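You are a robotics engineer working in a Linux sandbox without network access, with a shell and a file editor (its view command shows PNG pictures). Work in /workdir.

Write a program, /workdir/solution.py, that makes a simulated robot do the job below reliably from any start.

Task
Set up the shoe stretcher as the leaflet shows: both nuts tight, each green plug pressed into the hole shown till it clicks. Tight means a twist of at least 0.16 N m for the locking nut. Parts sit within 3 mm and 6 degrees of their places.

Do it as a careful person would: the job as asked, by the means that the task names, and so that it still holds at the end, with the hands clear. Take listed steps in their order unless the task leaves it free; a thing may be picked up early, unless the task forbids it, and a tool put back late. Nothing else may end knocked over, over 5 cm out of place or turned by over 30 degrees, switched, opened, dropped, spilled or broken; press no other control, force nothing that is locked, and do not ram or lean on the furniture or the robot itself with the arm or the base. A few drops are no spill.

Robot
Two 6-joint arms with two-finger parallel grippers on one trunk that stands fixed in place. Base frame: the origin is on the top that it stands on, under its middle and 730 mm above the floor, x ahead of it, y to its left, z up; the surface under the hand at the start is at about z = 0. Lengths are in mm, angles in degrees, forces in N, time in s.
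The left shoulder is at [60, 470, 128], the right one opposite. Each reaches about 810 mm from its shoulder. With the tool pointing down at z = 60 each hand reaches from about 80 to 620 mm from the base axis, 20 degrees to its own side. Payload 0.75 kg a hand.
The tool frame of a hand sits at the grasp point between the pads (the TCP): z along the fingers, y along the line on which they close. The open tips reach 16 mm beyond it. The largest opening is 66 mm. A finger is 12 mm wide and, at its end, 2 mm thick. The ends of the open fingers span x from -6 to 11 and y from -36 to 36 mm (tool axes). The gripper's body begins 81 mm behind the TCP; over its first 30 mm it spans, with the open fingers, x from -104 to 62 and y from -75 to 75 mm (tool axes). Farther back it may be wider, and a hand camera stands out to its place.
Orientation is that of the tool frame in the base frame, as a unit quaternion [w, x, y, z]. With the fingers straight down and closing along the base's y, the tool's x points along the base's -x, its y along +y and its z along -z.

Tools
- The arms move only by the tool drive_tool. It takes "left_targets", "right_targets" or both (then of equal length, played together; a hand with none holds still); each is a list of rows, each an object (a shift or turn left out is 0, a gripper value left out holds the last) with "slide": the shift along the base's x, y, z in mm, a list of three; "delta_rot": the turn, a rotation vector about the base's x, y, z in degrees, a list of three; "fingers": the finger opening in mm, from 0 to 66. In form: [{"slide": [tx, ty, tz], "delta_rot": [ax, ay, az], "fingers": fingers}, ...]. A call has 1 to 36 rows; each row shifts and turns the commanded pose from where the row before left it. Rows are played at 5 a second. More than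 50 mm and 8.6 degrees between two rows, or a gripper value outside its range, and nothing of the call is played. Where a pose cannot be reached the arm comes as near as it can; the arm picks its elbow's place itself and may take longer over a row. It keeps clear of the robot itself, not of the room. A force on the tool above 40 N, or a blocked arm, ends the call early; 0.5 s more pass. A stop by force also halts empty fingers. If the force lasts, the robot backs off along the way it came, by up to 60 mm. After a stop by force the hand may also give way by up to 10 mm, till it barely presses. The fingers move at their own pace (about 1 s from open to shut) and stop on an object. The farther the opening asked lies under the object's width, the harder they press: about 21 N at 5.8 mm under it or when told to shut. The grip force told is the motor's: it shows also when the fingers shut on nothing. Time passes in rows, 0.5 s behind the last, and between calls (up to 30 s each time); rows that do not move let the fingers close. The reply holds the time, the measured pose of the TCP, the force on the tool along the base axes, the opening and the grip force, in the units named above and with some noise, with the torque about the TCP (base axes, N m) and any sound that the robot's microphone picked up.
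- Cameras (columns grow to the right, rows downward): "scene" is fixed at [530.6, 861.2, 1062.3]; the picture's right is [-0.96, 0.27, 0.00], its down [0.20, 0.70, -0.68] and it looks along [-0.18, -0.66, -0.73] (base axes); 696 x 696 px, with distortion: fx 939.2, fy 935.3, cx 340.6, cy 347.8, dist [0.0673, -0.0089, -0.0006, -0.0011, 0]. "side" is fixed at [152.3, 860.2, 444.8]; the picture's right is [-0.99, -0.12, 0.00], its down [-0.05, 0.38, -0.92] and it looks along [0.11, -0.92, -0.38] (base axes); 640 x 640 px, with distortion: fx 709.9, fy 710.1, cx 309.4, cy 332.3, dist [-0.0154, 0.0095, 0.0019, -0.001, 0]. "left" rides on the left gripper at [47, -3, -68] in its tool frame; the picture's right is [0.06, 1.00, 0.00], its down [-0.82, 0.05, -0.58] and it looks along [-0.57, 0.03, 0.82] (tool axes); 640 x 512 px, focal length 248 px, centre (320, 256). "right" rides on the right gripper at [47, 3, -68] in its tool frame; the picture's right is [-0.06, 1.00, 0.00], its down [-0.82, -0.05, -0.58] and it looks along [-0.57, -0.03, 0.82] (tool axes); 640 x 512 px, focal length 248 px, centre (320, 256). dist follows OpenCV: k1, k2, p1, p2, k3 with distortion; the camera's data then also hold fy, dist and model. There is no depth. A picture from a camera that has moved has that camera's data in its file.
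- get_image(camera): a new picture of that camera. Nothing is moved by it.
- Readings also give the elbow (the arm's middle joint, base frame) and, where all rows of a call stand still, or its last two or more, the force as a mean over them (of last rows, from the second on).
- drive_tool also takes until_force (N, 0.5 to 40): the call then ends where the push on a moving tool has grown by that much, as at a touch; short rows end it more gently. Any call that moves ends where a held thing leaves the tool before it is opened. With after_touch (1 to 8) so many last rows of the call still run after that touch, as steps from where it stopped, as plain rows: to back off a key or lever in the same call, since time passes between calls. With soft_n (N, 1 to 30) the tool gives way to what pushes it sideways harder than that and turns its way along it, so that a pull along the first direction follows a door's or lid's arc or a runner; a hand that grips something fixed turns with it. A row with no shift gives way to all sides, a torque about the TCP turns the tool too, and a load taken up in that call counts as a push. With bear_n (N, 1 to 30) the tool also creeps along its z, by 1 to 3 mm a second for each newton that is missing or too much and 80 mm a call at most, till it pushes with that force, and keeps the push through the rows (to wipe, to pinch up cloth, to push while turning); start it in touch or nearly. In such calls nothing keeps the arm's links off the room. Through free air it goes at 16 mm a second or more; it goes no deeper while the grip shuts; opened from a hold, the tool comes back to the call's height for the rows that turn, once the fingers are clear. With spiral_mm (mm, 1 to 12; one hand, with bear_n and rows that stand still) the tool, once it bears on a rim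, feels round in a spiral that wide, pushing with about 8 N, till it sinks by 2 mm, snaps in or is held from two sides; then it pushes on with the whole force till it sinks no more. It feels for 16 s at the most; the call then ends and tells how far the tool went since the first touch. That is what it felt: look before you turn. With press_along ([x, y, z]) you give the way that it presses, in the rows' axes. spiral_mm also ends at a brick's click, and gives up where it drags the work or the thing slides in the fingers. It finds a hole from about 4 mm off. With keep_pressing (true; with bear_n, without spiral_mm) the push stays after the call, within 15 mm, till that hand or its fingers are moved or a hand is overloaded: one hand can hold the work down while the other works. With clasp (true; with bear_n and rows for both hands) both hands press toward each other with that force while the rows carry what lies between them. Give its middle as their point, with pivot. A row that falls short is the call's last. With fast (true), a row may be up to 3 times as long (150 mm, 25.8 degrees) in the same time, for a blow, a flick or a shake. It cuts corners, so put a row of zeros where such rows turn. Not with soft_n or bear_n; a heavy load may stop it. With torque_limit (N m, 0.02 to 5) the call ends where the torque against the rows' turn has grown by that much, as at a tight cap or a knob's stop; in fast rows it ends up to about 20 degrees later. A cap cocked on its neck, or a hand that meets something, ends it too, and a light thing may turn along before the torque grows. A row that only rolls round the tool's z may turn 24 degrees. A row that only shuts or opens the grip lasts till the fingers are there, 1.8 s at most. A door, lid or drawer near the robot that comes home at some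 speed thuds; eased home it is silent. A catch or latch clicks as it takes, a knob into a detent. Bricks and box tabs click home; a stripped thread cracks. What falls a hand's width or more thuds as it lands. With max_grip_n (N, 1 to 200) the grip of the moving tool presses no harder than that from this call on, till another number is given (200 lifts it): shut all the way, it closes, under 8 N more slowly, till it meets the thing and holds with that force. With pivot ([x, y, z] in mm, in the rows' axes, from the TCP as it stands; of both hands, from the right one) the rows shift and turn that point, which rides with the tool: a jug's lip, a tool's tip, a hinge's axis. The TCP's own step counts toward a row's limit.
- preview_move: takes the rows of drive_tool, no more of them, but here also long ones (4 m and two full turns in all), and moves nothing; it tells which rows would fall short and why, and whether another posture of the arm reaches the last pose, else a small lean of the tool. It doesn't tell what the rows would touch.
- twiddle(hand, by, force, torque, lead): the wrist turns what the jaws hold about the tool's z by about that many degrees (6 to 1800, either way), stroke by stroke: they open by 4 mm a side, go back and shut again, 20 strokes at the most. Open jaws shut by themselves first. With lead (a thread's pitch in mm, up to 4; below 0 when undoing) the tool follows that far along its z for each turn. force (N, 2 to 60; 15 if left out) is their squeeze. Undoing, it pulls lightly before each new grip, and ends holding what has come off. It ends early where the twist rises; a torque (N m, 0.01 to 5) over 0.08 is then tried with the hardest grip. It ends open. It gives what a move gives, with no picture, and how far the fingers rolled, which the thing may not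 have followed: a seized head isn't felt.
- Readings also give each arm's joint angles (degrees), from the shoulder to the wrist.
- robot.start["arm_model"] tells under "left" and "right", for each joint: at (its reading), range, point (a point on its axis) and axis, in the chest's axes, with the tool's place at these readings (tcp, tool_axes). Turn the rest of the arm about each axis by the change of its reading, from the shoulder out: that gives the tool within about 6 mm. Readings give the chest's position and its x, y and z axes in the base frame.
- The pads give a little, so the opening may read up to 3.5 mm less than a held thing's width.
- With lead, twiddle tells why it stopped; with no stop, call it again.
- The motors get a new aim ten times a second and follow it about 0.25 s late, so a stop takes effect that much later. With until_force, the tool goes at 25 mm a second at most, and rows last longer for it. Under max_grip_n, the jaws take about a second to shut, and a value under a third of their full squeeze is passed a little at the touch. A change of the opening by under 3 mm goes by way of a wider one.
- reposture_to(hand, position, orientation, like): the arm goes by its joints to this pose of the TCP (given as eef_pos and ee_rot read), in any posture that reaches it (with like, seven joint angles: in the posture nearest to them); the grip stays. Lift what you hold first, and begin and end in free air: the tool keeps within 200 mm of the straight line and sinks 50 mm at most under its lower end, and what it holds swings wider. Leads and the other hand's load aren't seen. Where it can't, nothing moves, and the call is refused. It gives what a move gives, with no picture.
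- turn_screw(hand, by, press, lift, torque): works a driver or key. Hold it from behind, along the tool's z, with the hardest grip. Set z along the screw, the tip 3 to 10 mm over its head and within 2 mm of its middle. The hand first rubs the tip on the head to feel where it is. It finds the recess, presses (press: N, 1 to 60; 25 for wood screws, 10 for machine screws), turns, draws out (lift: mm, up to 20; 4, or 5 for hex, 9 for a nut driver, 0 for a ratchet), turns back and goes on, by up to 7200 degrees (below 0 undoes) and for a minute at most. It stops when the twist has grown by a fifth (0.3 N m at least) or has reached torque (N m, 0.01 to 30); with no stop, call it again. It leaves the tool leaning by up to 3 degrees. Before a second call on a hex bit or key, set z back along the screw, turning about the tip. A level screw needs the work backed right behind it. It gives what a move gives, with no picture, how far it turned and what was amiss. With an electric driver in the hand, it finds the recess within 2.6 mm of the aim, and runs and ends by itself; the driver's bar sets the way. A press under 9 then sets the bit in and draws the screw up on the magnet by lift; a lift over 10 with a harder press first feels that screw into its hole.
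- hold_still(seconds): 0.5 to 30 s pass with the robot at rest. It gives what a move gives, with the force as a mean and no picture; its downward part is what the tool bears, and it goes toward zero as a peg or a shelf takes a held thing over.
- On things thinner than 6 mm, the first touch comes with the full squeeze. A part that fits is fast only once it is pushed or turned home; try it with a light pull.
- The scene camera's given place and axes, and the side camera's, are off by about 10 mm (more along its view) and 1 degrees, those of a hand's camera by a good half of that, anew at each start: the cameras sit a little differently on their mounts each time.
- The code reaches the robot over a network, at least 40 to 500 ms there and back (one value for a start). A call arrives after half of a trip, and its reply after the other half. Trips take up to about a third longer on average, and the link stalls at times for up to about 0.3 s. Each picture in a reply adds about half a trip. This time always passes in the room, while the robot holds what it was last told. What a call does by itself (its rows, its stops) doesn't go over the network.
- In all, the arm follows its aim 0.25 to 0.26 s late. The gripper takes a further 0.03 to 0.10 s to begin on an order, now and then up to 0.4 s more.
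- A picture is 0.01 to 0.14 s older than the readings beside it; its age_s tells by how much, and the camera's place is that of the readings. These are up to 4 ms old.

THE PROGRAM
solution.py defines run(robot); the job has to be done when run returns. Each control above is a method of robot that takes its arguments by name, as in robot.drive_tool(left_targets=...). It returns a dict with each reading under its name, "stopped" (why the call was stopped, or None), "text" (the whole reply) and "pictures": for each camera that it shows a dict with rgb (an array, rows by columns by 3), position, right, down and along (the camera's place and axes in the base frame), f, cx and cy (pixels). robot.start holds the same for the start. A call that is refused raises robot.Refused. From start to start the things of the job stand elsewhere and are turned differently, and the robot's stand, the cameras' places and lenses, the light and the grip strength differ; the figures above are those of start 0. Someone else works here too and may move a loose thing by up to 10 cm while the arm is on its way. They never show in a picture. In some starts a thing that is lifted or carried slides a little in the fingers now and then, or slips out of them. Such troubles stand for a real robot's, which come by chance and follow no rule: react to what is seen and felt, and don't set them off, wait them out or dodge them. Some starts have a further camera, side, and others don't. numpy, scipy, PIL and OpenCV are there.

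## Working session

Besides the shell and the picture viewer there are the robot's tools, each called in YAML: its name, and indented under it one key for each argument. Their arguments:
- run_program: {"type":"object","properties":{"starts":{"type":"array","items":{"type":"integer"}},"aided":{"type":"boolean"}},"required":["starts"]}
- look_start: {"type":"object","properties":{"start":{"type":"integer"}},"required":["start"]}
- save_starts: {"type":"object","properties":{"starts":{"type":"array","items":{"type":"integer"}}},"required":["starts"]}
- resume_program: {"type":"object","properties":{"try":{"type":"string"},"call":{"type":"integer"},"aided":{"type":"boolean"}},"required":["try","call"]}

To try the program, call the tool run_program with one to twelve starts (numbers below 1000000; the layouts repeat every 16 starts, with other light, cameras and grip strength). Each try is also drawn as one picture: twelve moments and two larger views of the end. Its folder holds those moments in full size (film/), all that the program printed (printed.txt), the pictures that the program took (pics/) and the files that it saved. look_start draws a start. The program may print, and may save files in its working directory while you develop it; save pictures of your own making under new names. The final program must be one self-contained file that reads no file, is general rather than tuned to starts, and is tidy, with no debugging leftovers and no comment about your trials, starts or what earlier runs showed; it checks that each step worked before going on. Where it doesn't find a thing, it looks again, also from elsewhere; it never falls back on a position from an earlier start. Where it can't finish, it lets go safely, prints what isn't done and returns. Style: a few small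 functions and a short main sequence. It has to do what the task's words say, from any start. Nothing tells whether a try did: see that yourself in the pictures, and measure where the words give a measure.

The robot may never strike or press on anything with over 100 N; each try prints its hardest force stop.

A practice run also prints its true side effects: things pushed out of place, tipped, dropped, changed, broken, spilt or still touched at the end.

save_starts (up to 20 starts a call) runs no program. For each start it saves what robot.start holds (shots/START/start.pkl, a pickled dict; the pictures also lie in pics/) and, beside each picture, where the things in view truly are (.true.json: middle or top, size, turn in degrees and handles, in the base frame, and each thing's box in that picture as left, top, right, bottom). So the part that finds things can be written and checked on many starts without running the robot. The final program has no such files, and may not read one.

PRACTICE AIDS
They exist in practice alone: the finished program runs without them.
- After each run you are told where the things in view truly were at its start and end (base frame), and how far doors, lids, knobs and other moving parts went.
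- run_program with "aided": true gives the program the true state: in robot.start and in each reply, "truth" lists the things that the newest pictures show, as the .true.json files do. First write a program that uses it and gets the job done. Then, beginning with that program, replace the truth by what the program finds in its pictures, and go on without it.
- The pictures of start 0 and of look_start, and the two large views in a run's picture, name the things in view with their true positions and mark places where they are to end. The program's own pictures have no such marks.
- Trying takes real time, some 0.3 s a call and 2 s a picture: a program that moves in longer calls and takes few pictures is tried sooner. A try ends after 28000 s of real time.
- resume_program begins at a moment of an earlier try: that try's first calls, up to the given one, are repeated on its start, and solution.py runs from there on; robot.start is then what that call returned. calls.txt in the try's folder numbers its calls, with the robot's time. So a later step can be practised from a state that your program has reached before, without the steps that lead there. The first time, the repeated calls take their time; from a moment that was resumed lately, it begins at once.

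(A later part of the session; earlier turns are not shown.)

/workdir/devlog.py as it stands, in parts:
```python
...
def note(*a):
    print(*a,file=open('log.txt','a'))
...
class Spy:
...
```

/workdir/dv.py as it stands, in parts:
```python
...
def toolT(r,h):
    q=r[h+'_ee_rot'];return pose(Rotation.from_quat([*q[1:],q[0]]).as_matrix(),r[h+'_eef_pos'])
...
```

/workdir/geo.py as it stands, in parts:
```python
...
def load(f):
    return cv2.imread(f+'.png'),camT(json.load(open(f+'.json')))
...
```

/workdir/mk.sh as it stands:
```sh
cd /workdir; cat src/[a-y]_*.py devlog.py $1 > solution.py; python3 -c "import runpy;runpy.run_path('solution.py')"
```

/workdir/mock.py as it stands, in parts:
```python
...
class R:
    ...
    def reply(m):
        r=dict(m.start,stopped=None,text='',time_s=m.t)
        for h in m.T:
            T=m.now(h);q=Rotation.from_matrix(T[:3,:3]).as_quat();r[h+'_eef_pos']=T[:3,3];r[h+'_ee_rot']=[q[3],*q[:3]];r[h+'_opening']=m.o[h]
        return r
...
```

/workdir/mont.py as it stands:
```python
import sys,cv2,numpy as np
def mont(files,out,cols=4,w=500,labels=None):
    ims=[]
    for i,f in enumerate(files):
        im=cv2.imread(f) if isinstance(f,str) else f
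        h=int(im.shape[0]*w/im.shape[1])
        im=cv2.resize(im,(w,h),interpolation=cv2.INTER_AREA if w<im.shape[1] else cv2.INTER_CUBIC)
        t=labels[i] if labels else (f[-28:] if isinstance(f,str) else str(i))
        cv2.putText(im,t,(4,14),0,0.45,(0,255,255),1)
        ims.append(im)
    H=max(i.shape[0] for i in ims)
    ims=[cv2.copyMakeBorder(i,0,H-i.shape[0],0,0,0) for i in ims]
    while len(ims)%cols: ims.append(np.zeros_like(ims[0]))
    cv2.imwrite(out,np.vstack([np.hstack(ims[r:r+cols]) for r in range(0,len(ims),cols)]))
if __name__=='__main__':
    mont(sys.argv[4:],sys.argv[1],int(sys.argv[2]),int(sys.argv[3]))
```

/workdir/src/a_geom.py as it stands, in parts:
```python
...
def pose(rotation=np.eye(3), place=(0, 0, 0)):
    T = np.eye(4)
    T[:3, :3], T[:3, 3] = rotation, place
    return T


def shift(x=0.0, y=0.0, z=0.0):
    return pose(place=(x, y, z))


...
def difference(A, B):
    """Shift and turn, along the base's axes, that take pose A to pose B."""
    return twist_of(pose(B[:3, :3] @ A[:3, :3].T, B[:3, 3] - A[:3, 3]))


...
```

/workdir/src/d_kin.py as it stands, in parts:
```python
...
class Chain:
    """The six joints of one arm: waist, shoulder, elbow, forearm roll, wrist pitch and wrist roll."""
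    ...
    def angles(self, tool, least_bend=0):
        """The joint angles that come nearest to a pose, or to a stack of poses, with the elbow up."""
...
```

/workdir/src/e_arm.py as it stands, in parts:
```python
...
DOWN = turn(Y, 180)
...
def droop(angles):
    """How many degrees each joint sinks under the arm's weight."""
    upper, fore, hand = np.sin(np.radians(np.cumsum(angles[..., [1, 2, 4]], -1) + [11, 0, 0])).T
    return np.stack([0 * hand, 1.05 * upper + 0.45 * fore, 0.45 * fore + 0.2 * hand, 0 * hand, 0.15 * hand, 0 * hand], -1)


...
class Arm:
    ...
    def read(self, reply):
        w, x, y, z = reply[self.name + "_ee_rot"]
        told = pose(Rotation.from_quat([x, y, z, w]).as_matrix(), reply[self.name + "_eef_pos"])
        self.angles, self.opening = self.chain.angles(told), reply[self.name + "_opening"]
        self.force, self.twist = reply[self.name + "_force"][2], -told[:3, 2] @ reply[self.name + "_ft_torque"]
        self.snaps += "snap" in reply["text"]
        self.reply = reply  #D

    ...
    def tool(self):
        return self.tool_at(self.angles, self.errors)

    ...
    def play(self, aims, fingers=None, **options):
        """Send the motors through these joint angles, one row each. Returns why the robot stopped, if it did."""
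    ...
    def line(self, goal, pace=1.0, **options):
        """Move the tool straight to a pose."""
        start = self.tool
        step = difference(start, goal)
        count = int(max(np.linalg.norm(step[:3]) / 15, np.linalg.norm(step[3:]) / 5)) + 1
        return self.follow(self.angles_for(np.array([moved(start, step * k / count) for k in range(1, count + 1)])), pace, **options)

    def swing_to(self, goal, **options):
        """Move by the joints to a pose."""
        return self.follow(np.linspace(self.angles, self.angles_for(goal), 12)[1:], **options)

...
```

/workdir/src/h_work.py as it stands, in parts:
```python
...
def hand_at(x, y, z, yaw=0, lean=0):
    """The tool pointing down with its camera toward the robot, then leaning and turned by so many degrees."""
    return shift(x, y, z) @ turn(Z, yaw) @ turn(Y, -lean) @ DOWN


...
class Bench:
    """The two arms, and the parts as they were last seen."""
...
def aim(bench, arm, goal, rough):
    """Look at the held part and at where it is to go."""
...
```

```bash
cd /workdir && grep -n "tighten\|stroke\|spun\|final\|drive_tool\|locking nut sup" runs/016_start26/log.txt | cut -c1-220 | tail -60; grep -c crack runs/016_start*/log.txt; tail -12 runs/016_start26/printed.txt | cut -c1-200
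```

```text
60:    #27 locking nut sup 0.81 at [ 138.5 -216.9   12.7] t0 d [ 2.2  3.4 -0.7] | true [ 0.5  2.9 -0.2] t0 y56
62:    #28 locking nut sup 0.70 at [ 139.2 -216.6   13.9] t1 d [0.5 0.1 1.2] | true [-0.1  2.7 -1.4] t0 y56
63:    #29 locking nut sup 0.11 at [ 138.5 -214.7   14.1] t1 d [-0.7  1.9  0.1] | true [-13.4  52.8  -1.6] t0 y38
69:    #34 locking nut sup 0.83 at [ 125.9 -164.2   13.2] t0 d [ 0.4 -3.4  7.4] | true [-0.9  2.2 -0.7] t0 y38
71:    #35 locking nut sup 0.80 at [ 125.4 -163.7   13.7] t1 d [-0.6  0.3  0.6] | true [-0.3  1.9 -1.2] t0 y38
72:    #36 locking nut sup 0.70 at [ 125.4 -164.2   13.8] t1 d [ 0.1 -0.6  0. ] | true [-0.4  2.4 -1.3] t0 y38
89:    #39 locking nut sup 0.69 at [ 94.5 -71.9  91.4] t1 d [-0.5 -0.   4.4] | true [ 0.5  0.  -2.9] t0 y-4
90:  tighten right lean 0 [  43.   37.   60.   -4.   86. -160.]
92:    stroke 0 [ 0.2  0.  -3.9 -0.2  0.4 -0. ]
93:      spun [-2.   0.  -3.9] lag 0.7 twist 0.09 open 25.1 grip 7.2 F [-10.3  -9.1  -0.5]
94:      spun [-0.8  1.  -3.6] lag 0.7 twist 0.04 open 25.2 grip 7.7 F [4.4 4.3 7.4]
96:    #41 locking nut sup 0.68 at [ 95.2 -71.8  89. ] t0 d [ 0.7  0.2 -2.4] | true [-0.2 -0.2 -1.5] t0 y39
97:    stroke 1 [-0.4 -0.3 -0.  -0.4 -0.1 -0.1]
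98:      spun [-1.9 -0.1 -1.1] lag 0.4 twist 0.04 open 27.5 grip 7.3 F [-9.9 -8.6 -0.1]
99:      spun [-1.2  0.5 -2.1] lag 0.6 twist 0.05 open 27.5 grip 6.8 F [-0.8  0.3  0.8]
101:    #42 locking nut sup 0.73 at [ 95.4 -71.9  87.9] t0 d [ 0.3 -0.1 -1. ] | true [ 0.6 -0.1 -1.4] t0 y85
102:    stroke 2 [ 1.4  1.3  1.3  0.5 -0.5  0.2]
103:      spun [-2.4 -0.8  1.5] lag 0.5 twist 0.03 open 27.6 grip 7.5 F [-9.5 -7.9 -2.6]
104:      spun [-0.3  1.2  1.5] lag 0.5 twist 0.01 open 27.6 grip 7.3 F [ 5.3  5.7 -0.1]
106:    #43 locking nut sup 0.74 at [ 95.6 -71.6  87.5] t0 d [ 0.1  0.3 -0.4] | true [ 0.4 -0.3 -3. ] t0 y130
107:    stroke 3 [-0.8 -0.1 -2.1  0.1 -0.6  0.1]
108:      spun [-2.9 -0.8 -2.3] lag 0.5 twist 0.04 open 27.4 grip 6.8 F [-0.4 -1.  -0.5]
109:      spun [-0.7  1.3 -1.8] lag 0.7 twist 0.08 open 27.4 grip 7.0 F [5.2 3.8 0.1]
111:    #44 locking nut sup 0.71 at [ 95.6 -71.5  86.5] t0 d [ 0.   0.1 -1. ] | true [-0.6 -0.4 -3. ] t0 y176
112:    stroke 4 [ 1.3  0.1  0.3 -0.2 -0.9 -0.1]
113:      spun [-2.7 -0.9  0.1] lag 0.4 twist 0.08 open 27.2 grip 7.5 F [-5.6 -6.3 -0.6]
114:      spun [-0.7  0.9 -0.1] lag 0.8 twist 0.08 open 27.2 grip 7.1 F [6.1 5.6 0. ]
116:    #45 locking nut sup 0.72 at [ 95.8 -71.6  85.6] t1 d [ 0.1 -0.1 -0.9] | true [-0.8 -0.3 -3.1] t0 y-140
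117:    stroke 5 [ 0.4  0.3 -0.2 -0.1 -0.4  0.3]
118:      spun [-2.7 -0.9 -1. ] lag 0.2 twist 0.06 open 27.4 grip 7.5 F [-9.  -7.   1.3]
119:      spun [-0.5  1.2 -1.4] lag 0.6 twist 0.04 open 27.2 grip 6.9 F [-1.2  0.7  3.1]
121:    #46 locking nut sup 0.71 at [ 95.9 -71.7  84.2] t0 d [ 0.1 -0.1 -1.3] | true [ 0.1 -0.3 -2.7] t0 y-95
122:    stroke 6 [-0.2  0.5  0.6  0.2 -0.3  0.1]
123:      spun [-1.2  0.3 -1.3] lag 0.2 twist 0.06 open 27.5 grip 7.8 F [-10.1  -8.2   0.4]
124:      spun [ 1.8  5.1 -2.5] lag 1.1 twist 0.14 open 26.9 grip 6.6 F [ 3.9  4.7 -0.7]
126:    #47 locking nut sup 0.71 at [ 95.9 -71.7  83.3] t0 d [ 0. -0. -1.] | true [-0.9  0.7 -2.8] t0 y-15
127:    stroke 7 [-0.5 -0.3 -0.1 -0.3  0.3  0.3]
128:   [321 drive_tool t512] right joints allow a turn about the tool's z of: [180.0, -160.0] | stops so far: 1, the hardest at 53 N | stopped in row 9 (right hand): the force on the tool passed its limit at 53 N (the re
129:      spun [ -0.5 -19.8   0.6] lag 2.4 twist 0.39 open 14.9 grip 3.2 F [-25.8 -24.7   1.3]
130:      spun [-20.3  -5.5   1.6] lag 4.5 twist 0.14 open 0.0 grip 16.3 F [-8.1  1.3  7.8]
131:   [325 drive_tool t523] right joints allow a turn about the tool's z of: [40.0, -300.0] | stops so far: 2, the hardest at 53 N | stopped in row 3 (right hand): the force on the tool passed its limit at 44 N (the rea
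132:   [326 drive_tool t524] right joints allow a turn about the tool's z of: [40.0, -300.0] | stops so far: 3, the hardest at 53 N | stopped in row 1 (right hand): the force on the tool passed its limit at 51 N (the rea
136:    #50 locking nut sup 0.27 at [ 95.8 -71.9  83.3] t0 d [-0.1 -0.2  0.1] | true [-1.2 -0.4 -2.8] t0 y-13
140:    #53 locking nut sup 0.83 at [-40.3 354.7  12.4] t0 d [ 0.  -1.1  1.6] | true [ 6.5 -3.3  0.1] t0 y-90
142:    #54 locking nut sup 0.86 at [-39.9 355.3  12.4] t0 d [ 0.4  0.6 -0.1] | true [ 6.2 -3.9  0.1] t0 y-90
143:    #55 locking nut sup 0.72 at [-39.7 355.2  12.5] t1 d [ 0.1 -0.1  0.2] | true [ 6.1 -3.9 -0. ] t0 y-90
161:    #58 locking nut sup 0.69 at [94.8 72.5 89.6] t1 d [-0.1  0.5  2.6] | true [-0.4 -1.7 -1.1] t0 y88
162:  tighten left lean -8 [ 48.  49.  37.   2.  88. 160.]
164:    stroke 0 [ 0.3  0.4 -2.2  0.2  0.7  0.6]
165:      spun [ 0.1  1.6 -2.9] lag 0.7 twist 0.09 open 25.9 grip 4.8 F [ 10.2 -11.    8.7]
166:   [402 drive_tool t647] left joints allow a turn about the tool's z of: [80.0, -260.0] | stops so far: 3, the hardest at 53 N | stopped in row 7 (left hand): the held thing left the tool; the commanded pose is now t
167:      spun [-10.2  -8.7  -2. ] lag 0.2 twist -0.07 open 24.6 grip 5.0 F [-7.8  3.4 -9.8]
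169:    #60 locking nut sup 0.68 at [94.9 72.5 88. ] t1 d [ 0.1 -0.1 -1.6] | true [-0.4 -0.7 -0.5] t0 y170
170:    stroke 1 [ -0.7   1.7  20.    4.9  -1.  -43.5]
171:   [413 drive_tool t667] left joints allow a turn about the tool's z of: [250.0, -90.0] | stops so far: 3, the hardest at 53 N | stopped in row 4 (left hand): the held thing left the tool; the commanded pose is now t
172:      spun [-0.8  2.3 19.4] lag 0.5 twist 0.02 open 0.0 grip 9.7 F [ 11.5 -11.1   4.3]
173:      spun [-1.3  1.1 28.7] lag 1.4 twist -0.02 open 0.0 grip 10.0 F [-2.4  2.3  0.5]
175:    #61 locking nut sup 0.68 at [95.2 72.1 89.5] t1 d [ 0.3 -0.4  1.5] | true [-0.7 -0.3 -2. ] t0 y165
runs/016_start18/log.txt:0
runs/016_start26/log.txt:0
    stopped = self.play(aims + aims[-1:] * int(length[-1] > 0.5), **options)
  File "solution.py", line 569, in play
    reply = self.robot.drive_tool(**{self.name + "_targets": rows}, **options)
  File "solution.py", line 1353, in call
    m.n+=1;r=getattr(m.r,name)(**k)
             ~~~~~~~~~~~~~~~~~^^^^^
           ~~~~~~~~~~~~^^
Refused: row 2 steps farther than a row can; nothing moved
```

```bash
cd /workdir && grep -n "tighten\|stroke\|spun\|final\|drive_tool" runs/016_start18/log.txt | cut -c1-200 | head -64; head -3 runs/016_start18/calls.txt | cut -c1-300; tail -3 runs/016_start18/calls.txt | cut -c1-300
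```

```text
368:  tighten right lean 0 [  46.   44.   47.   -0.   89. -160.]
370:    stroke 0 [ 0.   0.5  1.1 -0.1  0.1  0.1]
371:      spun [-0.6 -0.6  8.2] lag 0.4 twist -0.01 open 29.6 grip 5.5 F [2.9 4.7 1. ]
372:      spun [0.8 0.4 3. ] lag 0.5 twist 0.03 open 29.4 grip 6.0 F [-1.6 -2.5 -7. ]
375:    stroke 1 [-1.1 -0.  -2.2 -0.3  0.3  0.2]
376:   [926 drive_tool t1136] right joints allow a turn about the tool's z of: [200.0, -140.0] | stopped in row 9 (right hand): the held thing left the tool; the commanded pose is now the measured one
377:      spun [-1.  -3.4 -3.2] lag -0.0 twist 0.01 open 27.4 grip 5.7 F [ 6.5  6.2 -1.7]
378:      spun [ 0.   4.3 -2.3] lag 1.0 twist 0.10 open 28.1 grip 7.0 F [  6.    6.2 -11.9]
381:    stroke 2 [ 0.2  0.4  4.5 -0.2  0.2 -1. ]
382:      spun [-1.3 -1.   6.7] lag -14.7 twist 0.01 open 28.4 grip 4.4 F [-1.7 -1.6  0.9]
383:      spun [ 0.6  1.5 12.8] lag -14.6 twist 0.06 open 28.3 grip 4.4 F [-8.  -8.2 -7.7]
386:    stroke 3 [ 0.5 -0.2 -0.3 -0.5 -0.1 -0.3]
387:      spun [-0.9 -0.6 -1.2] lag -14.9 twist 0.03 open 27.3 grip 5.8 F [ 3.9  3.2 -0.4]
388:      spun [1.1 1.9 5. ] lag -14.6 twist 0.02 open 27.6 grip 5.7 F [ 0.2  0.3 -5.8]
390:    stroke 4 [-0.3  0.2 -2.9  0.1  0.2 -0.5]
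391:      spun [-0.9 -0.8 -1.2] lag -15.1 twist 0.04 open 27.9 grip 5.6 F [-5.3 -5.6 -3.1]
392:      spun [0.8 1.1 3.2] lag -14.5 twist 0.01 open 27.5 grip 5.7 F [ 4.9  4.8 -0.5]
395:    stroke 5 [-0.6  0.2 -0.2  0.1  0.4 -0.6]
396:      spun [-0.4 -0.4  1.1] lag -14.8 twist -0.00 open 27.4 grip 5.6 F [ 1.9  1.6 -0.3]
397:      spun [1.1 1.5 7.4] lag -14.5 twist 0.08 open 27.5 grip 5.5 F [ 1.   1.  -2.4]
400:    stroke 6 [-0.9  1.1 -2.3  0.1  0.4 -0.3]
401:      spun [ 0.2 -0.1 -3.2] lag -14.7 twist 0.05 open 27.3 grip 5.0 F [14.3 13.3 -0.7]
402:      spun [0.8 0.7 7. ] lag -14.2 twist 0.02 open 27.7 grip 5.3 F [-7.4 -7.3 -7.3]
405:    stroke 7 [-0.1 -0.4 -3.5 -0.5  0.3 -0.5]
406:      spun [-0.7 -0.3 -2.8] lag -14.8 twist 0.05 open 27.2 grip 5.5 F [ 0.5  0.9 -0.9]
407:      spun [0.6 0.9 5. ] lag -14.4 twist 0.03 open 27.2 grip 5.1 F [-1.7 -2.7 -3.9]
410:    stroke 8 [-0.6 -0.4 -3.5 -0.3  0.6 -0.4]
411:      spun [-1.8 -1.3 -3. ] lag -15.1 twist 0.01 open 27.6 grip 4.7 F [ 4.9  5.9 -0.4]
412:   [1003 drive_tool t1275] right joints allow a turn about the tool's z of: [20.0, -330.0] | stopped in row 9 (right hand): the held thing left the tool; the commanded pose is now the measured one
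413:      spun [-12.6  16.6   1.8] lag 0.4 twist 0.03 open 0.0 grip 0.0 F [ 7.3 15.2  3.3]
416:    stroke 9 [-0.8  0.1  0.2  0.1  0.1  0.1]
417:   [1012 drive_tool t1292] right joints allow a turn about the tool's z of: [180.0, -170.0] | stopped in row 9 (right hand): the held thing left the tool; the commanded pose is now the measured on
418:   [1013 drive_tool t1293] right joints allow a turn about the tool's z of: [180.0, -170.0] | stops so far: 1, the hardest at 40 N | stopped in row 1 (right hand): the force on the tool passed its
419:      spun [9.5 9.3 1.2] lag -0.0 twist -0.03 open 6.0 grip 2.4 F [-5.9 -6.5 -4.7]
420:      spun [10.1 11.   4.8] lag 0.2 twist -0.01 open 0.0 grip 3.6 F [-4.4 -4.7 -0.8]
455:  tighten left lean -2 [ 48.  48.  39.  -4.  92. 160.]
457:    stroke 0 [ 1.3 -0.6 -2.7  0.1 -0.   0.3]
458:      spun [ 1.4 -1.4 -3.9] lag 0.5 twist 0.05 open 25.3 grip 5.6 F [ 6.9 -9.2  8.4]
459:      spun [-1.   0.6 -3.9] lag 0.9 twist 0.03 open 25.4 grip 6.2 F [-9.7  9.3 -0.8]
462:    stroke 1 [ 0.4 -0.3  3.3 -0.4 -0.1 -0. ]
463:      spun [-0.7  0.   2.9] lag 0.5 twist 0.04 open 28.1 grip 5.7 F [-3.6  1.8  2.2]
464:      spun [ 0.3 -0.1 -0.2] lag 0.9 twist 0.04 open 27.8 grip 3.5 F [-7.2  8.1 -0.3]
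467:    stroke 2 [ 1.3  0.  -1.1 -0.3 -0.6  0.3]
468:      spun [-0.6  0.4  2.8] lag 0.7 twist 0.05 open 27.5 grip 5.7 F [-10.2   8.9  -7.5]
469:      spun [-0.4  0.4  1.5] lag 0.5 twist 0.11 open 27.5 grip 5.3 F [ 6.3 -7.4 -1.8]
472:    stroke 3 [ 0.2 -0.6 -3.8 -0.3  0.1  0.1]
473:      spun [ 0.6 -0.4 -3.5] lag 0.7 twist 0.07 open 27.6 grip 5.6 F [-1.   1.5 -0.6]
474:      spun [ 0.3  0.2 -3.9] lag 0.7 twist 0.03 open 27.6 grip 6.0 F [ 4.9 -5.5  4.7]
477:    stroke 4 [-0.3  0.   3.2 -0.  -0.3  0. ]
478:      spun [-0.8  0.8  2.2] lag 0.7 twist 0.03 open 27.6 grip 5.7 F [ 4.4 -5.5  5.7]
479:      spun [-0.7  0.5  1. ] lag 0.7 twist 0.06 open 27.5 grip 5.3 F [ 3.8 -3.   4.9]
482:    stroke 5 [ 0.5 -0.1  1.9 -0.1 -0.2  0. ]
483:      spun [-0.2  0.2 -0.6] lag 0.6 twist 0.06 open 27.8 grip 5.8 F [-7.4  8.4 -0.2]
484:      spun [ 0.1  0.5 -4.1] lag 0.6 twist 0.05 open 27.6 grip 5.7 F [-3.9  4.4 -0.1]
487:    stroke 6 [-1.7 -0.1  1.9 -0.6  0.5 -0.1]
488:      spun [-0.7  1.   1.5] lag 0.6 twist 0.02 open 27.8 grip 5.1 F [-4.6  4.5  0.9]
489:      spun [1.6 0.2 0.1] lag 1.8 twist 0.28 open 29.1 grip 8.5 F [-1.8  2.9 -1.1]
492:    stroke 7 [-0.8 -0.1  0.8 -0.5  0.3  0.3]
493:   [1161 drive_tool t1546] left joints allow a turn about the tool's z of: [180.0, -170.0] | stops so far: 1, the hardest at 40 N | stopped in row 9 (left hand): the held thing left the tool; the 
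494:      spun [-8.6  7.4  3. ] lag 0.4 twist -0.01 open 7.5 grip 12.6 F [-8.4  8.7  3.6]
495:      spun [-3.5 -4.6 27.9] lag -0.0 twist 0.01 open 0.0 grip 16.4 F [-4.   3.1 -0.1]
651:   [1443 drive_tool t1957] right joints allow a turn about the tool's z of: [160.0, -180.0] | heard: snap | stops so far: 1, the hardest at 40 N
686:   [1485 drive_tool t1999] right joints allow a turn about the tool's z of: [160.0, -180.0] | stops so far: 2, the hardest at 42 N | stopped in row 2 (right hand): the force on the tool passed its
1375:   [2752 drive_tool t3582] left joints allow a turn about the tool's z of: [150.0, -200.0] | stops so far: 3, the hardest at 42 N | stopped in row 7 (left hand): the force on the tool passed its 
1 1.4 s drive_tool
2 5.3 s drive_tool
3 6.3 s drive_tool
3280 4292.3 s drive_tool
3281 4292.6 s get_image
3282 4296.9 s drive_tool
```

```bash
cd /workdir && cat ba.py; echo ------; cat t12.py | head -50; echo -----; cat t31.py | head -40; ls runs/016_start18/pics | head -4; ls runs/016_start26/pics | wc -l
```

```text
"""dev: bundle adjustment of parametrised convex shapes on image edges"""
from geo import *
def box(x0,x1,y0,y1,z0,z1,c=0):
    P=[(x,y,z) for x in (x0,x1) for y in (y0,y1) for z in (z0,z1-c)]
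    if c: P+=[(x,y,z1) for x in (x0+c,x1-c) for y in (y0+c,y1-c)]
    return np.array(P,float)
def lathe(prof,n=20,ph=0):
    a=np.arange(n)*2*np.pi/n+ph
    return np.vstack([np.c_[r*np.cos(a),r*np.sin(a),np.full(n,z)] for r,z in prof])
def hull_edges(V):
    h=ConvexHull(V);i,k=np.nonzero(h.neighbors>np.arange(len(h.neighbors))[:,None]);j=h.neighbors[i,k]
    a,b=h.simplices[i,(k+1)%3],h.simplices[i,(k+2)%3];n1,n2=h.equations[i,:3],h.equations[j,:3]
    keep=(n1*n2).sum(1)<.99999
    return a[keep],b[keep],n1[keep],n2[keep],np.unique(h.equations.round(5),axis=0)
def hidden(planes,eye,P,eps=.3):
    d0=planes[:,:3]@eye+planes[:,3]+eps; d1=P@planes[:,:3].T+planes[:,3]+eps
    with np.errstate(all='ignore'): t=d0/(d0-d1)
    enter=np.where(d0>0,np.where(d1<0,t,9),0).max(1); leave=np.where((d0<=0)&(d1>0),t,1).min(1)
    return enter<leave
def samples(pieces,C,spacing=3,crease=50,size=(640,512)):
    """pieces: list of (V,kind); kind 'solid','sil','occ', or ('line',normal,closed). returns a,b,t into stacked V"""
    eye=C[:3,3];A=[];B=[];S=[];PL=[];off=0;ID=[]
    for pi,(V,kind) in enumerate(pieces):
        if isinstance(kind,str):
            a,b,n1,n2,pl=hull_edges(V)
            if kind!='free': PL.append(pl)
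            f1=((eye-V[a])*n1).sum(1)>0;f2=((eye-V[a])*n2).sum(1)>0
            k=(f1!=f2)|(f1&f2&((n1*n2).sum(1)<np.cos(np.radians(crease)))&(kind=='solid'))
            if kind=='occ': k[:]=False
            a,b=a[k],b[k];s=np.zeros(len(a),bool)
        else:
            a=np.arange(len(V) if kind[2] else len(V)-1);b=(a+1)%len(V);k=(eye-V[a])@np.array(kind[1])>0;a,b=a[k],b[k];s=np.ones(len(a),bool)
        A.append(a+off);B.append(b+off);S.append(s);ID.append(np.full(len(a),pi));off+=len(V)
    V=np.vstack([p[0] for p in pieces]);A=np.concatenate(A);B=np.concatenate(B);S=np.concatenate(S);ID=np.concatenate(ID)
    dist=np.maximum(np.linalg.norm((V[A]+V[B])/2-eye,axis=1),60)
    L=np.linalg.norm(np.cross(V[B]-V[A],(V[A]+V[B])/2-eye),axis=1)/dist**2*F/spacing
    cum=np.cumsum(L);s=np.arange(.5,cum[-1]);e=np.searchsorted(cum,s);t=1-(cum[e]-s)/L[e]
    a,b,line,ID=A[e],B[e],S[e],ID[e];P=V[a]+t[:,None]*(V[b]-V[a])
    uv=proj(C,P);ok=(((P-eye)@C[:3,2])>20)&(uv>6).all(1)&(uv<np.array(size)-6).all(1)
    for pl in PL: ok&=line|~hidden(pl,eye,P)
    return a[ok],b[ok],t[ok],ID[ok]
W=np.array([[.33,.33,.33],[1.2,-1.2,0],[.5,.5,-1]],'f4')
def search(im,uv,n,reach,thr=2.0):
    o=np.arange(-reach-1,reach+1.01,.5);tn=n[:,::-1]*[1,-1]
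    pr=0
    for k in (-1,0,1):
        X=(uv[:,None]+k*tn[:,None]+o[:,None]*n[:,None]).astype('f4')
        pr=pr+cv2.remap(im,X[...,0],X[...,1],cv2.INTER_LINEAR)/3
    g=np.linalg.norm((pr[:,2:]-pr[:,:-2])@W.T,axis=2);g[:,1:-1]=(g[:,:-2]+2*g[:,1:-1]+g[:,2:])/4
    c=g[:,1:-1];pk=(c>g[:,:-2])&(c>=g[:,2:]);sc=pk*np.sqrt(c)*np.exp(-.5*(o[2:-2]/reach*1.5)**2)
    i=sc.argmax(1);r=np.arange(len(i));l,m,h=g[r,i],g[r,i+1],g[r,i+2]
    return o[i+2]+.25*(l-h)/np.minimum(l-2*m+h,-1e-6),(m>thr)&pk[r,i],pr
def fmask(im):
    d=(cv2.GaussianBlur(im,(0,0),1).max(2)<62).astype('u1');d=cv2.morphologyEx(d,cv2.MORPH_OPEN,np.ones((7,7)))
    n,l,st,_=cv2.connectedComponentsWithStats(d);return cv2.dilate(np.isin(l,1+np.nonzero(st[1:,4]>6000)[0]).astype('u1'),np.ones((13,13)))>0
def measure(im,mask,pieces,C,reach,spacing=3):
    a,b,t,ID=samples(pieces,C,spacing);V=np.vstack([p[0] for p in pieces]);P=V[a]+t[:,None]*(V[b]-V[a]);uv=proj(C,P)
    d=proj(C,P+(V[b]-V[a])*1e-3)-uv;n=d[:,::-1]*[1,-1];n/=np.linalg.norm(n,axis=1,keepdims=True)+1e-12
    o,ok,_=search(im.astype('f4'),uv,n,reach)
    if mask is not None: ok&=~mask[uv[:,1].astype(int),uv[:,0].astype(int)]
    return dict(a=a[ok],b=b[ok],t=t[ok],q=(uv+o[:,None]*n)[ok],n=n[ok],id=ID[ok])
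def resid(m,V,C): return ((proj(C,V[m['a']]+m['t'][:,None]*(V[m['b']]-V[m['a']]))-m['q'])*m['n']).sum(1)
def adjust(model,par,free,views,reaches=(4,3,2,2),prior=5,posefree=True,pose_sig=None,verbose=True,spacing=3):
    """views: list of dict(im,mask,C[,arg]); model(par,view)->pieces"""
    p0=dict(par)
    for v in views: v.setdefault('C0',v['C'].copy())
    for reach in reaches:
        M=[measure(v['im'],v['mask'],model(par,v),v['C'],reach,spacing) for v in views]
        for it in range(3):
            nf=len(free);N=nf+6*len(views);H=np.zeros((N,N));g=np.zeros(N);rs=[]
            for i,(v,m) in enumerate(zip(views,M)):
                st=lambda p:np.vstack([q[0] for q in model(p,v)]);V=st(par);r=resid(m,V,v['C']);rs.append(r)
                J=[(resid(m,st({**par,k:par[k]+.01}),v['C'])-r)/.01 for k in free]+[(resid(m,V,v['C']@exp6(e*.01))-r)/.01 for e in np.eye(6)]
                J=np.array(J).T;w=1/(1+(r/(reach/4))**2);ix=np.r_[:nf,nf+6*i:nf+6*i+6]
                H[np.ix_(ix,ix)]+=J.T@(J*w[:,None]);g[ix]-=J.T@(w*r)
                sg=np.array(v.get('sig',pose_sig if pose_sig is not None else [30]*3+[10]*3),float);D=np.linalg.inv(v['C0'])@v['C'];e=np.r_[D[:3,3],Rot.from_matrix(D[:3,:3]).as_rotvec(degrees=True)]
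                H[ix[nf:],ix[nf:]]+=1/sg**2;g[ix[nf:]]-=e/sg**2
            for i,k in enumerate(free): H[i,i]+=1/prior**2;g[i]-=(par[k]-p0[k])/prior**2
            x=np.linalg.solve(H,g)
            for i,k in enumerate(free): par[k]+=x[i]
            for i,v in enumerate(views): v['C']=v['C']@exp6(x[nf+6*i:][:6])
    for v,r in zip(views,rs): v['med']=np.median(abs(r)) if len(r) else 9;v['n']=len(r)
    if verbose: print({k:round(float(par[k]),1) for k in free},'med',np.round([v['med'] for v in views],2))
    return par
def overlay(v,pieces,s=3,pad=15,crop=True,flip=True):
    a,b,t,ID=samples(pieces,v['C'],2);V=np.vstack([p[0] for p in pieces]);uv=proj(v['C'],V[a]+t[:,None]*(V[b]-V[a]))
    x0,y0=np.maximum(uv.min(0)-pad,0).astype(int) if crop else (0,0);x1,y1=(uv.max(0)+pad).astype(int) if crop else (640,512)
    if s<0: s=-s/max(x1-x0,y1-y0)
    c=cv2.resize(v['im'][y0:y1,x0:x1],None,fx=s,fy=s,interpolation=cv2.INTER_CUBIC)
    for p in (uv-[x0,y0]+.5)*s-.5: cv2.circle(c,tuple(np.round(p*8).astype(int)),6,(255,0,255),-1,cv2.LINE_AA,3)
    return c[::-1,::-1].copy() if flip else c
def bed(p,v=None):
    g=type('g',(),p);L=[(box(-140,140,-135,135,12,g.bz,.6),'solid')]
    for s in (1,-1):
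        y=s*g.sy
        L+=[(box(g.px0,g.px1,y-g.pw,y+g.pw,g.bz,g.pz),'solid'),(box(g.sx-g.ql,g.sx+g.ql,y-g.qw,y+g.qw,g.pz,g.qz,2),'solid'),(lathe([(g.sr,g.qz),(g.sr,g.sz-1),(g.sr-1,g.sz)])+[g.sx,y,0],'sil')]
        L+=[(box(g.rx0,g.rx1,y+k*g.ry-g.rw,y+k*g.ry+g.rw,g.pz,g.rz,2),'sil') for k in (1,-1)]
        L+=[(np.array([(x,y+k*w,z) for x,w in ((g.wx0,g.ww0),(g.wx1,g.ww1)) for k in (1,-1) for z in (g.pz,g.wz)]),'solid')]
        L+=[(lathe([(g.rodr,g.wx1),(g.rodr,g.rodx)])[:,[2,0,1]]+[0,y,g.rodz],'sil')]
    return L
------
from dv import *
import ba
def bav(v,**k):
    return dict(im=np.ascontiguousarray(v['rgb'][...,::-1]),mask=v['pic'].fingers>0,C=inv(v['part']@shift(z=-k['h']/2))@v['camera'],tag=v['tag'],**k)
V=[]
for s in (1,2,18,9):
    for i,v in enumerate(views(8,s)):
        if 'toe' in v['tag']:
            V.append(bav(v,h=52,L=140 if 'long' in v['tag'] else 120,m=1 if v['tag'] in('long dark toe block','short pale toe block') else -1,s=s))
S=[0,.12,.25,.4,.55,.7,.82,.92,.97,1.]
par={}
for i,(w,h) in enumerate(zip([26,30,33,36,37,35,30,22,15,8],[52,51,49,46,42,37,31,23,17,12])): par[f'w{i}']=w;par[f'h{i}']=h
par.update(b0=92,a1=30,a2=55,b2=93,a3=78,b3=77,a4=93,b4=55,b5=25,a6=94,ins=18.5,rr=5.5,hy140=14.2,hy120=16.2)
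for L,(a,b,za,zb) in ((140,(27,-15,41,33.5)),(120,(17,-24.5,39.5,32))): par.update({f'xa{L}':a,f'xb{L}':b,f'za{L}':za,f'zb{L}':zb})
def model(p,v):
    g=type('g',(),p);L=v['L']
    sec=np.array([(0,0),(0,g.b0),(g.a1,100),(g.a2,g.b2),(g.a3,g.b3),(g.a4,g.b4),(100,g.b5),(g.a6,0)])/100
    P=np.array([(L/2-L*s,v['m']*(a*p[f'w{i}']-g.ins),b*p[f'h{i}']) for i,s in enumerate(S) for a,b in sec])
    out=[(P,'solid')]
    for k in 'ab':
        c=np.array([p[f'x{k}{L}'],v['m']*(p[f'hy{L}']-g.ins),p[f'z{k}{L}']])
        if unit(v['C0'][:3,3]-[20 if k=='a' else -20,0,40])[2]>.72: out.append((ba.lathe([(g.rr,0)],12)+c,('line',Z,True)))
    return out
for v in V: v['C0']=v['C'].copy()
if __name__=='__main__':
    free=[k for k in par if k!='ins']
    ba.adjust(model,par,free,V,(9,7,5,4,3,2,2),prior=4,pose_sig=[.5,.5,.5,.12,.12,.12],spacing=4)
    pickle.dump((par,[v['C'] for v in V]),open('tmp/toe.pkl','wb'))
    mont([ba.overlay(v,model(par,v),-480) for v in V[0:5]+V[6:7]+V[18:20]],'tmp/m.png',4,480)
-----
from dv import *
ims=[]
bed=pickle.load(open(f'runs/015_start17/log.pkl','rb'))[-1]['bed'];V=[v for v in views(15,17) if v['tag']=='close']
for v in V[3:6]:
    print(v['centre'],[(t['centre'],t['tilt']) for t in v['truth'] if 'plug' in t['name']])
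    ims.append(crop(v['pic'],v['centre'],70,400))
mont(ims,'tmp/m.png',3,400)
000_left.json
000_left.png
000_right.json
000_right.png
134
```

```bash
cd /workdir && python3 - <<'E'
from dv import *
for s in range(16):
    st=pickle.load(open(f'shots/{s}/start.pkl','rb'))
    o=[]
    for h,side in (('left',1),('right',-1)):
        T=toolT(st,h);c=Chain(side);a=c.angles(T);A=c.tool(a-droop(a))
        o+= [T[:3,3].round(1),difference(DOWN,T)[3:].round(2),difference(DOWN,A)[3:].round(2),np.array(st[h+'_force'])]
    print(s,*o)
print(st['text'])
print(st.keys())
E
```

```text
0 [341.2  90.1 255.9] [ 0.8   0.57 -0.23] [-0.4  -0.32 -0.23] [ 0.3 -0.3 -0.2] [ 313.7 -161.5  229.9] [-0.69  0.46  0.23] [ 0.27 -0.33  0.23] [-0.4 -0.3  0.6]
1 [333.9 112.6 229.1] [ 0.8   0.57 -0.34] [-0.32 -0.29 -0.34] [0.3 0.6 0.8] [ 300.1 -186.8  281.4] [-0.69  0.46  0.11] [ 0.19 -0.28  0.11] [-1.4 -1.2  0.4]
2 [337.7 100.  228.6] [ 0.69  0.57 -0.34] [-0.48 -0.31 -0.34] [-0.4  0.  -0.1] [ 299.4 -187.2  282.5] [-0.46  0.34  0.34] [ 0.41 -0.4   0.34] [-0.2  0.4  0.4]
3 [348.7  52.8 228. ] [ 0.8   0.57 -0.34] [-0.53 -0.35 -0.34] [ 0.1 -1.2  0.5] [ 311.  -279.5  294. ] [-0.46  0.57  0.11] [ 0.12 -0.19  0.11] [ 0.2 -0.5  0.2]
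4 [284.9  44.1 265.8] [ 0.92  0.57 -0.34] [-0.44 -0.15 -0.34] [-1.   0.4 -0.7] [ 342.9 -356.2  253.2] [-0.46  0.57  0.11] [-0.11 -0.28  0.11] [0.  0.3 0.8]
5 [346.7  62.5 228.4] [ 0.8   0.57 -0.34] [-0.49 -0.34 -0.34] [0.1 0.  0.8] [ 287.1 -206.6  319. ] [-0.69  0.46  0.23] [ 0.12 -0.24  0.23] [ 0.2 -0.2 -0.1]
6 [346.4  64.8 228.4] [ 0.8   0.57 -0.46] [-0.49 -0.34 -0.46] [ 1.3 -0.4 -0.3] [ 342.2 -238.3  263.5] [-0.46  0.69  0.34] [ 0.25 -0.18  0.34] [ 0.  -0.2  0.8]
7 [344.1  76.3 252.8] [ 0.69  0.57 -0.34] [-0.56 -0.34 -0.34] [ 0.6 -1.4  0.8] [ 316.6 -154.   229.8] [-0.57  0.57  0.34] [ 0.41 -0.23  0.34] [0.  0.3 0.3]
8 [287.8  22.8 228.1] [ 0.92  0.46 -0.23] [-0.51 -0.27 -0.23] [1.  0.2 0.1] [ 273.3 -224.1  330. ] [-0.46  0.57  0.34] [ 0.29 -0.08  0.34] [ 0.   0.2 -0.3]
9 [353.4 222.2 229.8] [ 0.8   0.57 -0.23] [ 0.03 -0.34 -0.23] [-0.1  0.3 -0.1] [ 336.  -104.6  228.4] [-0.8   0.69  0.46] [ 0.35 -0.19  0.46] [-0.3  0.2 -0.6]
10 [327.2 131.9 258.3] [ 0.69  0.57 -0.23] [-0.37 -0.27 -0.23] [ 0.2 -0.3 -0.7] [ 306.1 -176.8  289.6] [-0.57  0.46  0.34] [ 0.33 -0.31  0.34] [-0.3  0.3  0.1]
11 [347.3  60.3 228.4] [ 0.8   0.57 -0.23] [-0.5  -0.35 -0.23] [-0.3  0.5  0.1] [ 292.3 -299.   306.7] [-0.46  0.57  0.11] [ 0.05 -0.12  0.11] [ 0.5 -0.5 -0.4]
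12 [345.9  65.6 228.6] [ 0.8   0.57 -0.34] [-0.48 -0.34 -0.34] [ 0.5 -0.7  0. ] [ 308.6 -281.3  276.1] [-0.46  0.69  0.11] [ 0.11 -0.06  0.11] [0.5 0.1 0.6]
13 [395.2 469.7 203.2] [0.11 0.8  0.  ] [ 0.11 -0.22  0.  ] [0.1 0.3 0.2] [ 285.5 -391.1  343.7] [-0.34  0.69  0.11] [-0.11  0.03  0.11] [-0.4 -0.5 -0.2]
14 [287.9  12.8 228.2] [ 0.8   0.46 -0.34] [-0.66 -0.28 -0.34] [ 0.4 -2.1  1.5] [ 325.9 -260.9  291.2] [-0.34  0.57  0.23] [ 0.29 -0.24  0.23] [ 0.2 -1.   0.8]
15 [400.8 271.1 229.8] [ 0.46  0.69 -0.11] [-0.16 -0.37 -0.11] [ 0.1 -0.3 -0.5] [ 334.3 -111.8  229.2] [-0.8   0.46  0.34] [ 0.32 -0.41  0.34] [-0.4 -0.6 -0.4]
time_s: 0.0
left_eef_pos: [400.8, 271.1, 229.8]
left_ee_rot: [-0.006, 0.001, 1.0, 0.004]
left_force: [0.1, -0.3, -0.5]
left_ft_torque: [0.02, 0.02, 0.0]
left_opening: 65.9
left_grasp_force: 0.0
left_joint angles: [30.3, 7.5, 0.0, 80.2, 0.0, 93.2, 30.1]
left_elbow: [145.1, 421.6, 417.9]
right_eef_pos: [334.3, -111.8, 229.2]
right_ee_rot: [-0.004, -0.003, 1.0, -0.007]
right_force: [-0.4, -0.6, -0.4]
right_ft_torque: [0.02, -0.01, 0.03]
right_opening: 65.9
right_grasp_force: 0.1
right_joint angles: [52.6, 19.6, 0.0, 63.1, 0.0, 98.3, 52.2]
right_elbow: [152.2, -343.2, 391.3]
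chest position: [0.0, -0.2, 128.0]
chest axes: [[1.0, 0.0004, 0.0], [-0.0004, 1.0, 0.0], [0.0, 0.0, 1.0]]
dict_keys(['stopped', 'text', 'time_s', 'left_eef_pos', 'left_ee_rot', 'left_force', 'left_ft_torque', 'left_opening', 'left_grasp_force', 'left_joint angles', 'left_elbow', 'right_eef_pos', 'right_ee_rot', 'right_force', 'right_ft_torque', 'right_opening', 'right_grasp_force', 'right_joint angles', 'right_elbow', 'chest position', 'chest axes', 'pictures', 'arm_model'])
```

```bash
cd /workdir && cat > exp.py <<'E'

def spin_test(arm,tag):
    note('---',tag,'aim',arm.aim.round(2))
    a0=arm.aim.copy()
    for target in (-160,-80,0,80,160,80,0,-80,-160):
        n=int(abs(target-arm.aim[5])/20)+1
        rows=[np.r_[a0[:5],s] for s in np.linspace(arm.aim[5],target,n+1)[1:]]
        arm.play(rows+rows[-1:]*3)
        r=arm.reply
        note(target,(arm.angles-arm.aim).round(2),np.array(r[arm.name+'_force']),np.array(r[arm.name+'_ft_torque']),arm.chain.tool(arm.angles)[:3,3].round(1))
def run(robot):
    raw=robot;robot=Spy(robot)
    b=Bench(robot)
    for arm in b.arms:
        arm.aim=arm.chain.angles(pose(DOWN[:3,:3],arm.chain.tool(arm.aim)[:3,3])) if arm.name=='left' else arm.aim
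    for arm in b.arms:
        arm.line(shift(z=max(0, 250 - arm.tool[2, 3])) @ arm.tool, fingers=66)
        arm.swing_to(hand_at(300, 500 * arm.side, 260))
    note(b.arms[0].reply['text'])
    for arm in b.arms:
        P=hand_at(420,75*arm.side,130,0)
        arm.swing_to(shift(z=60)@P);arm.line(P)
        spin_test(arm,arm.name+' initial')
        T=arm.chain.tool(arm.aim);q=Rotation.from_matrix(T[:3,:3]).as_quat()
        r=robot.reposture_to(hand=arm.name,position=list(T[:3,3]),orientation=[q[3],*q[:3]]);arm.read(r);note(r['text'])
        note('after reposture',(arm.angles-arm.aim).round(2))
        spin_test(arm,arm.name+' reposture')
        s=arm.play([arm.aim+[k*.4,0,0,0,0,0] for k in range(1,12)],until_force=0.5);note('stopped',s,arm.angles.round(2));note(arm.reply['text'])
        spin_test(arm,arm.name+' stop')
        arm.line(shift(z=100)@arm.tool);arm.swing_to(hand_at(300, 500 * arm.side, 260))
    r=robot.preview_move(left_targets=[dict(slide=[500,0,0])]);note(r['text'])
    arm=b.arms[0]
    arm.play([arm.aim+[0,0,0,0,0,20*k] for k in range(1,12)]);note(arm.reply['text'],arm.aim,arm.angles)
E
sh mk.sh exp.py
```

```text
(no output)
```

run_program:
  starts: [32]
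  aided: true

```text
start 32: the program ran to its end; ended at 163 s after 72 calls; force stops 0; side effects: none; picture: runs/017_start32/film.png
truly, at the start (base frame, mm): long pale toe block middle [380.0, 133.0, 38.0], turned -90.0 degrees; short pale toe block middle [390.0, 212.0, 38.0], turned -90.0 degrees; pale heel block middle [412.0, 300.0, 32.0], turned -90.0 degrees; long dark toe block middle [139.0, -234.0, 33.0], turned -82.0 degrees; short dark toe block middle [390.0, -322.0, 38.0], turned -90.0 degrees; dark heel block middle [412.0, -410.0, 32.0], turned -90.0 degrees; bunion plug middle [482.0, 210.0, 23.0], turned 95.0 degrees; bunion plug middle [165.0, 186.0, 11.0], turned 116.0 degrees; locking nut middle [180.0, 142.0, 8.0], turned -101.0 degrees; bunion plug middle [491.0, -334.0, 23.0], turned 74.0 degrees; bunion plug middle [415.0, -243.0, 23.0], turned 70.0 degrees; locking nut middle [516.0, -414.0, 14.0], turned 66.0 degrees; shoe stretcher bed middle [350.0, -55.0, 53.0], turned -90.0 degrees; cream work board middle [350.0, -55.0, 12.0], turned -90.0 degrees; shoe stretcher leaflet middle [628.0, -26.0, 133.0], turned -92.0 degrees
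truly, at the end (base frame, mm): long pale toe block middle [380.0, 133.0, 38.0], turned -90.0 degrees; short pale toe block middle [390.0, 212.0, 38.0], turned -90.0 degrees; pale heel block middle [412.0, 300.0, 32.0], turned -90.0 degrees; long dark toe block middle [139.0, -234.0, 33.0], turned -82.0 degrees; short dark toe block middle [390.0, -322.0, 38.0], turned -90.0 degrees; dark heel block middle [412.0, -410.0, 32.0], turned -90.0 degrees; bunion plug middle [482.0, 210.0, 23.0], turned 95.0 degrees; bunion plug middle [165.0, 186.0, 11.0], turned 116.0 degrees; locking nut middle [180.0, 142.0, 8.0], turned -101.0 degrees; bunion plug middle [491.0, -334.0, 23.0], turned 74.0 degrees; bunion plug middle [415.0, -243.0, 23.0], turned 70.0 degrees; locking nut middle [516.0, -414.0, 14.0], turned 66.0 degrees
```

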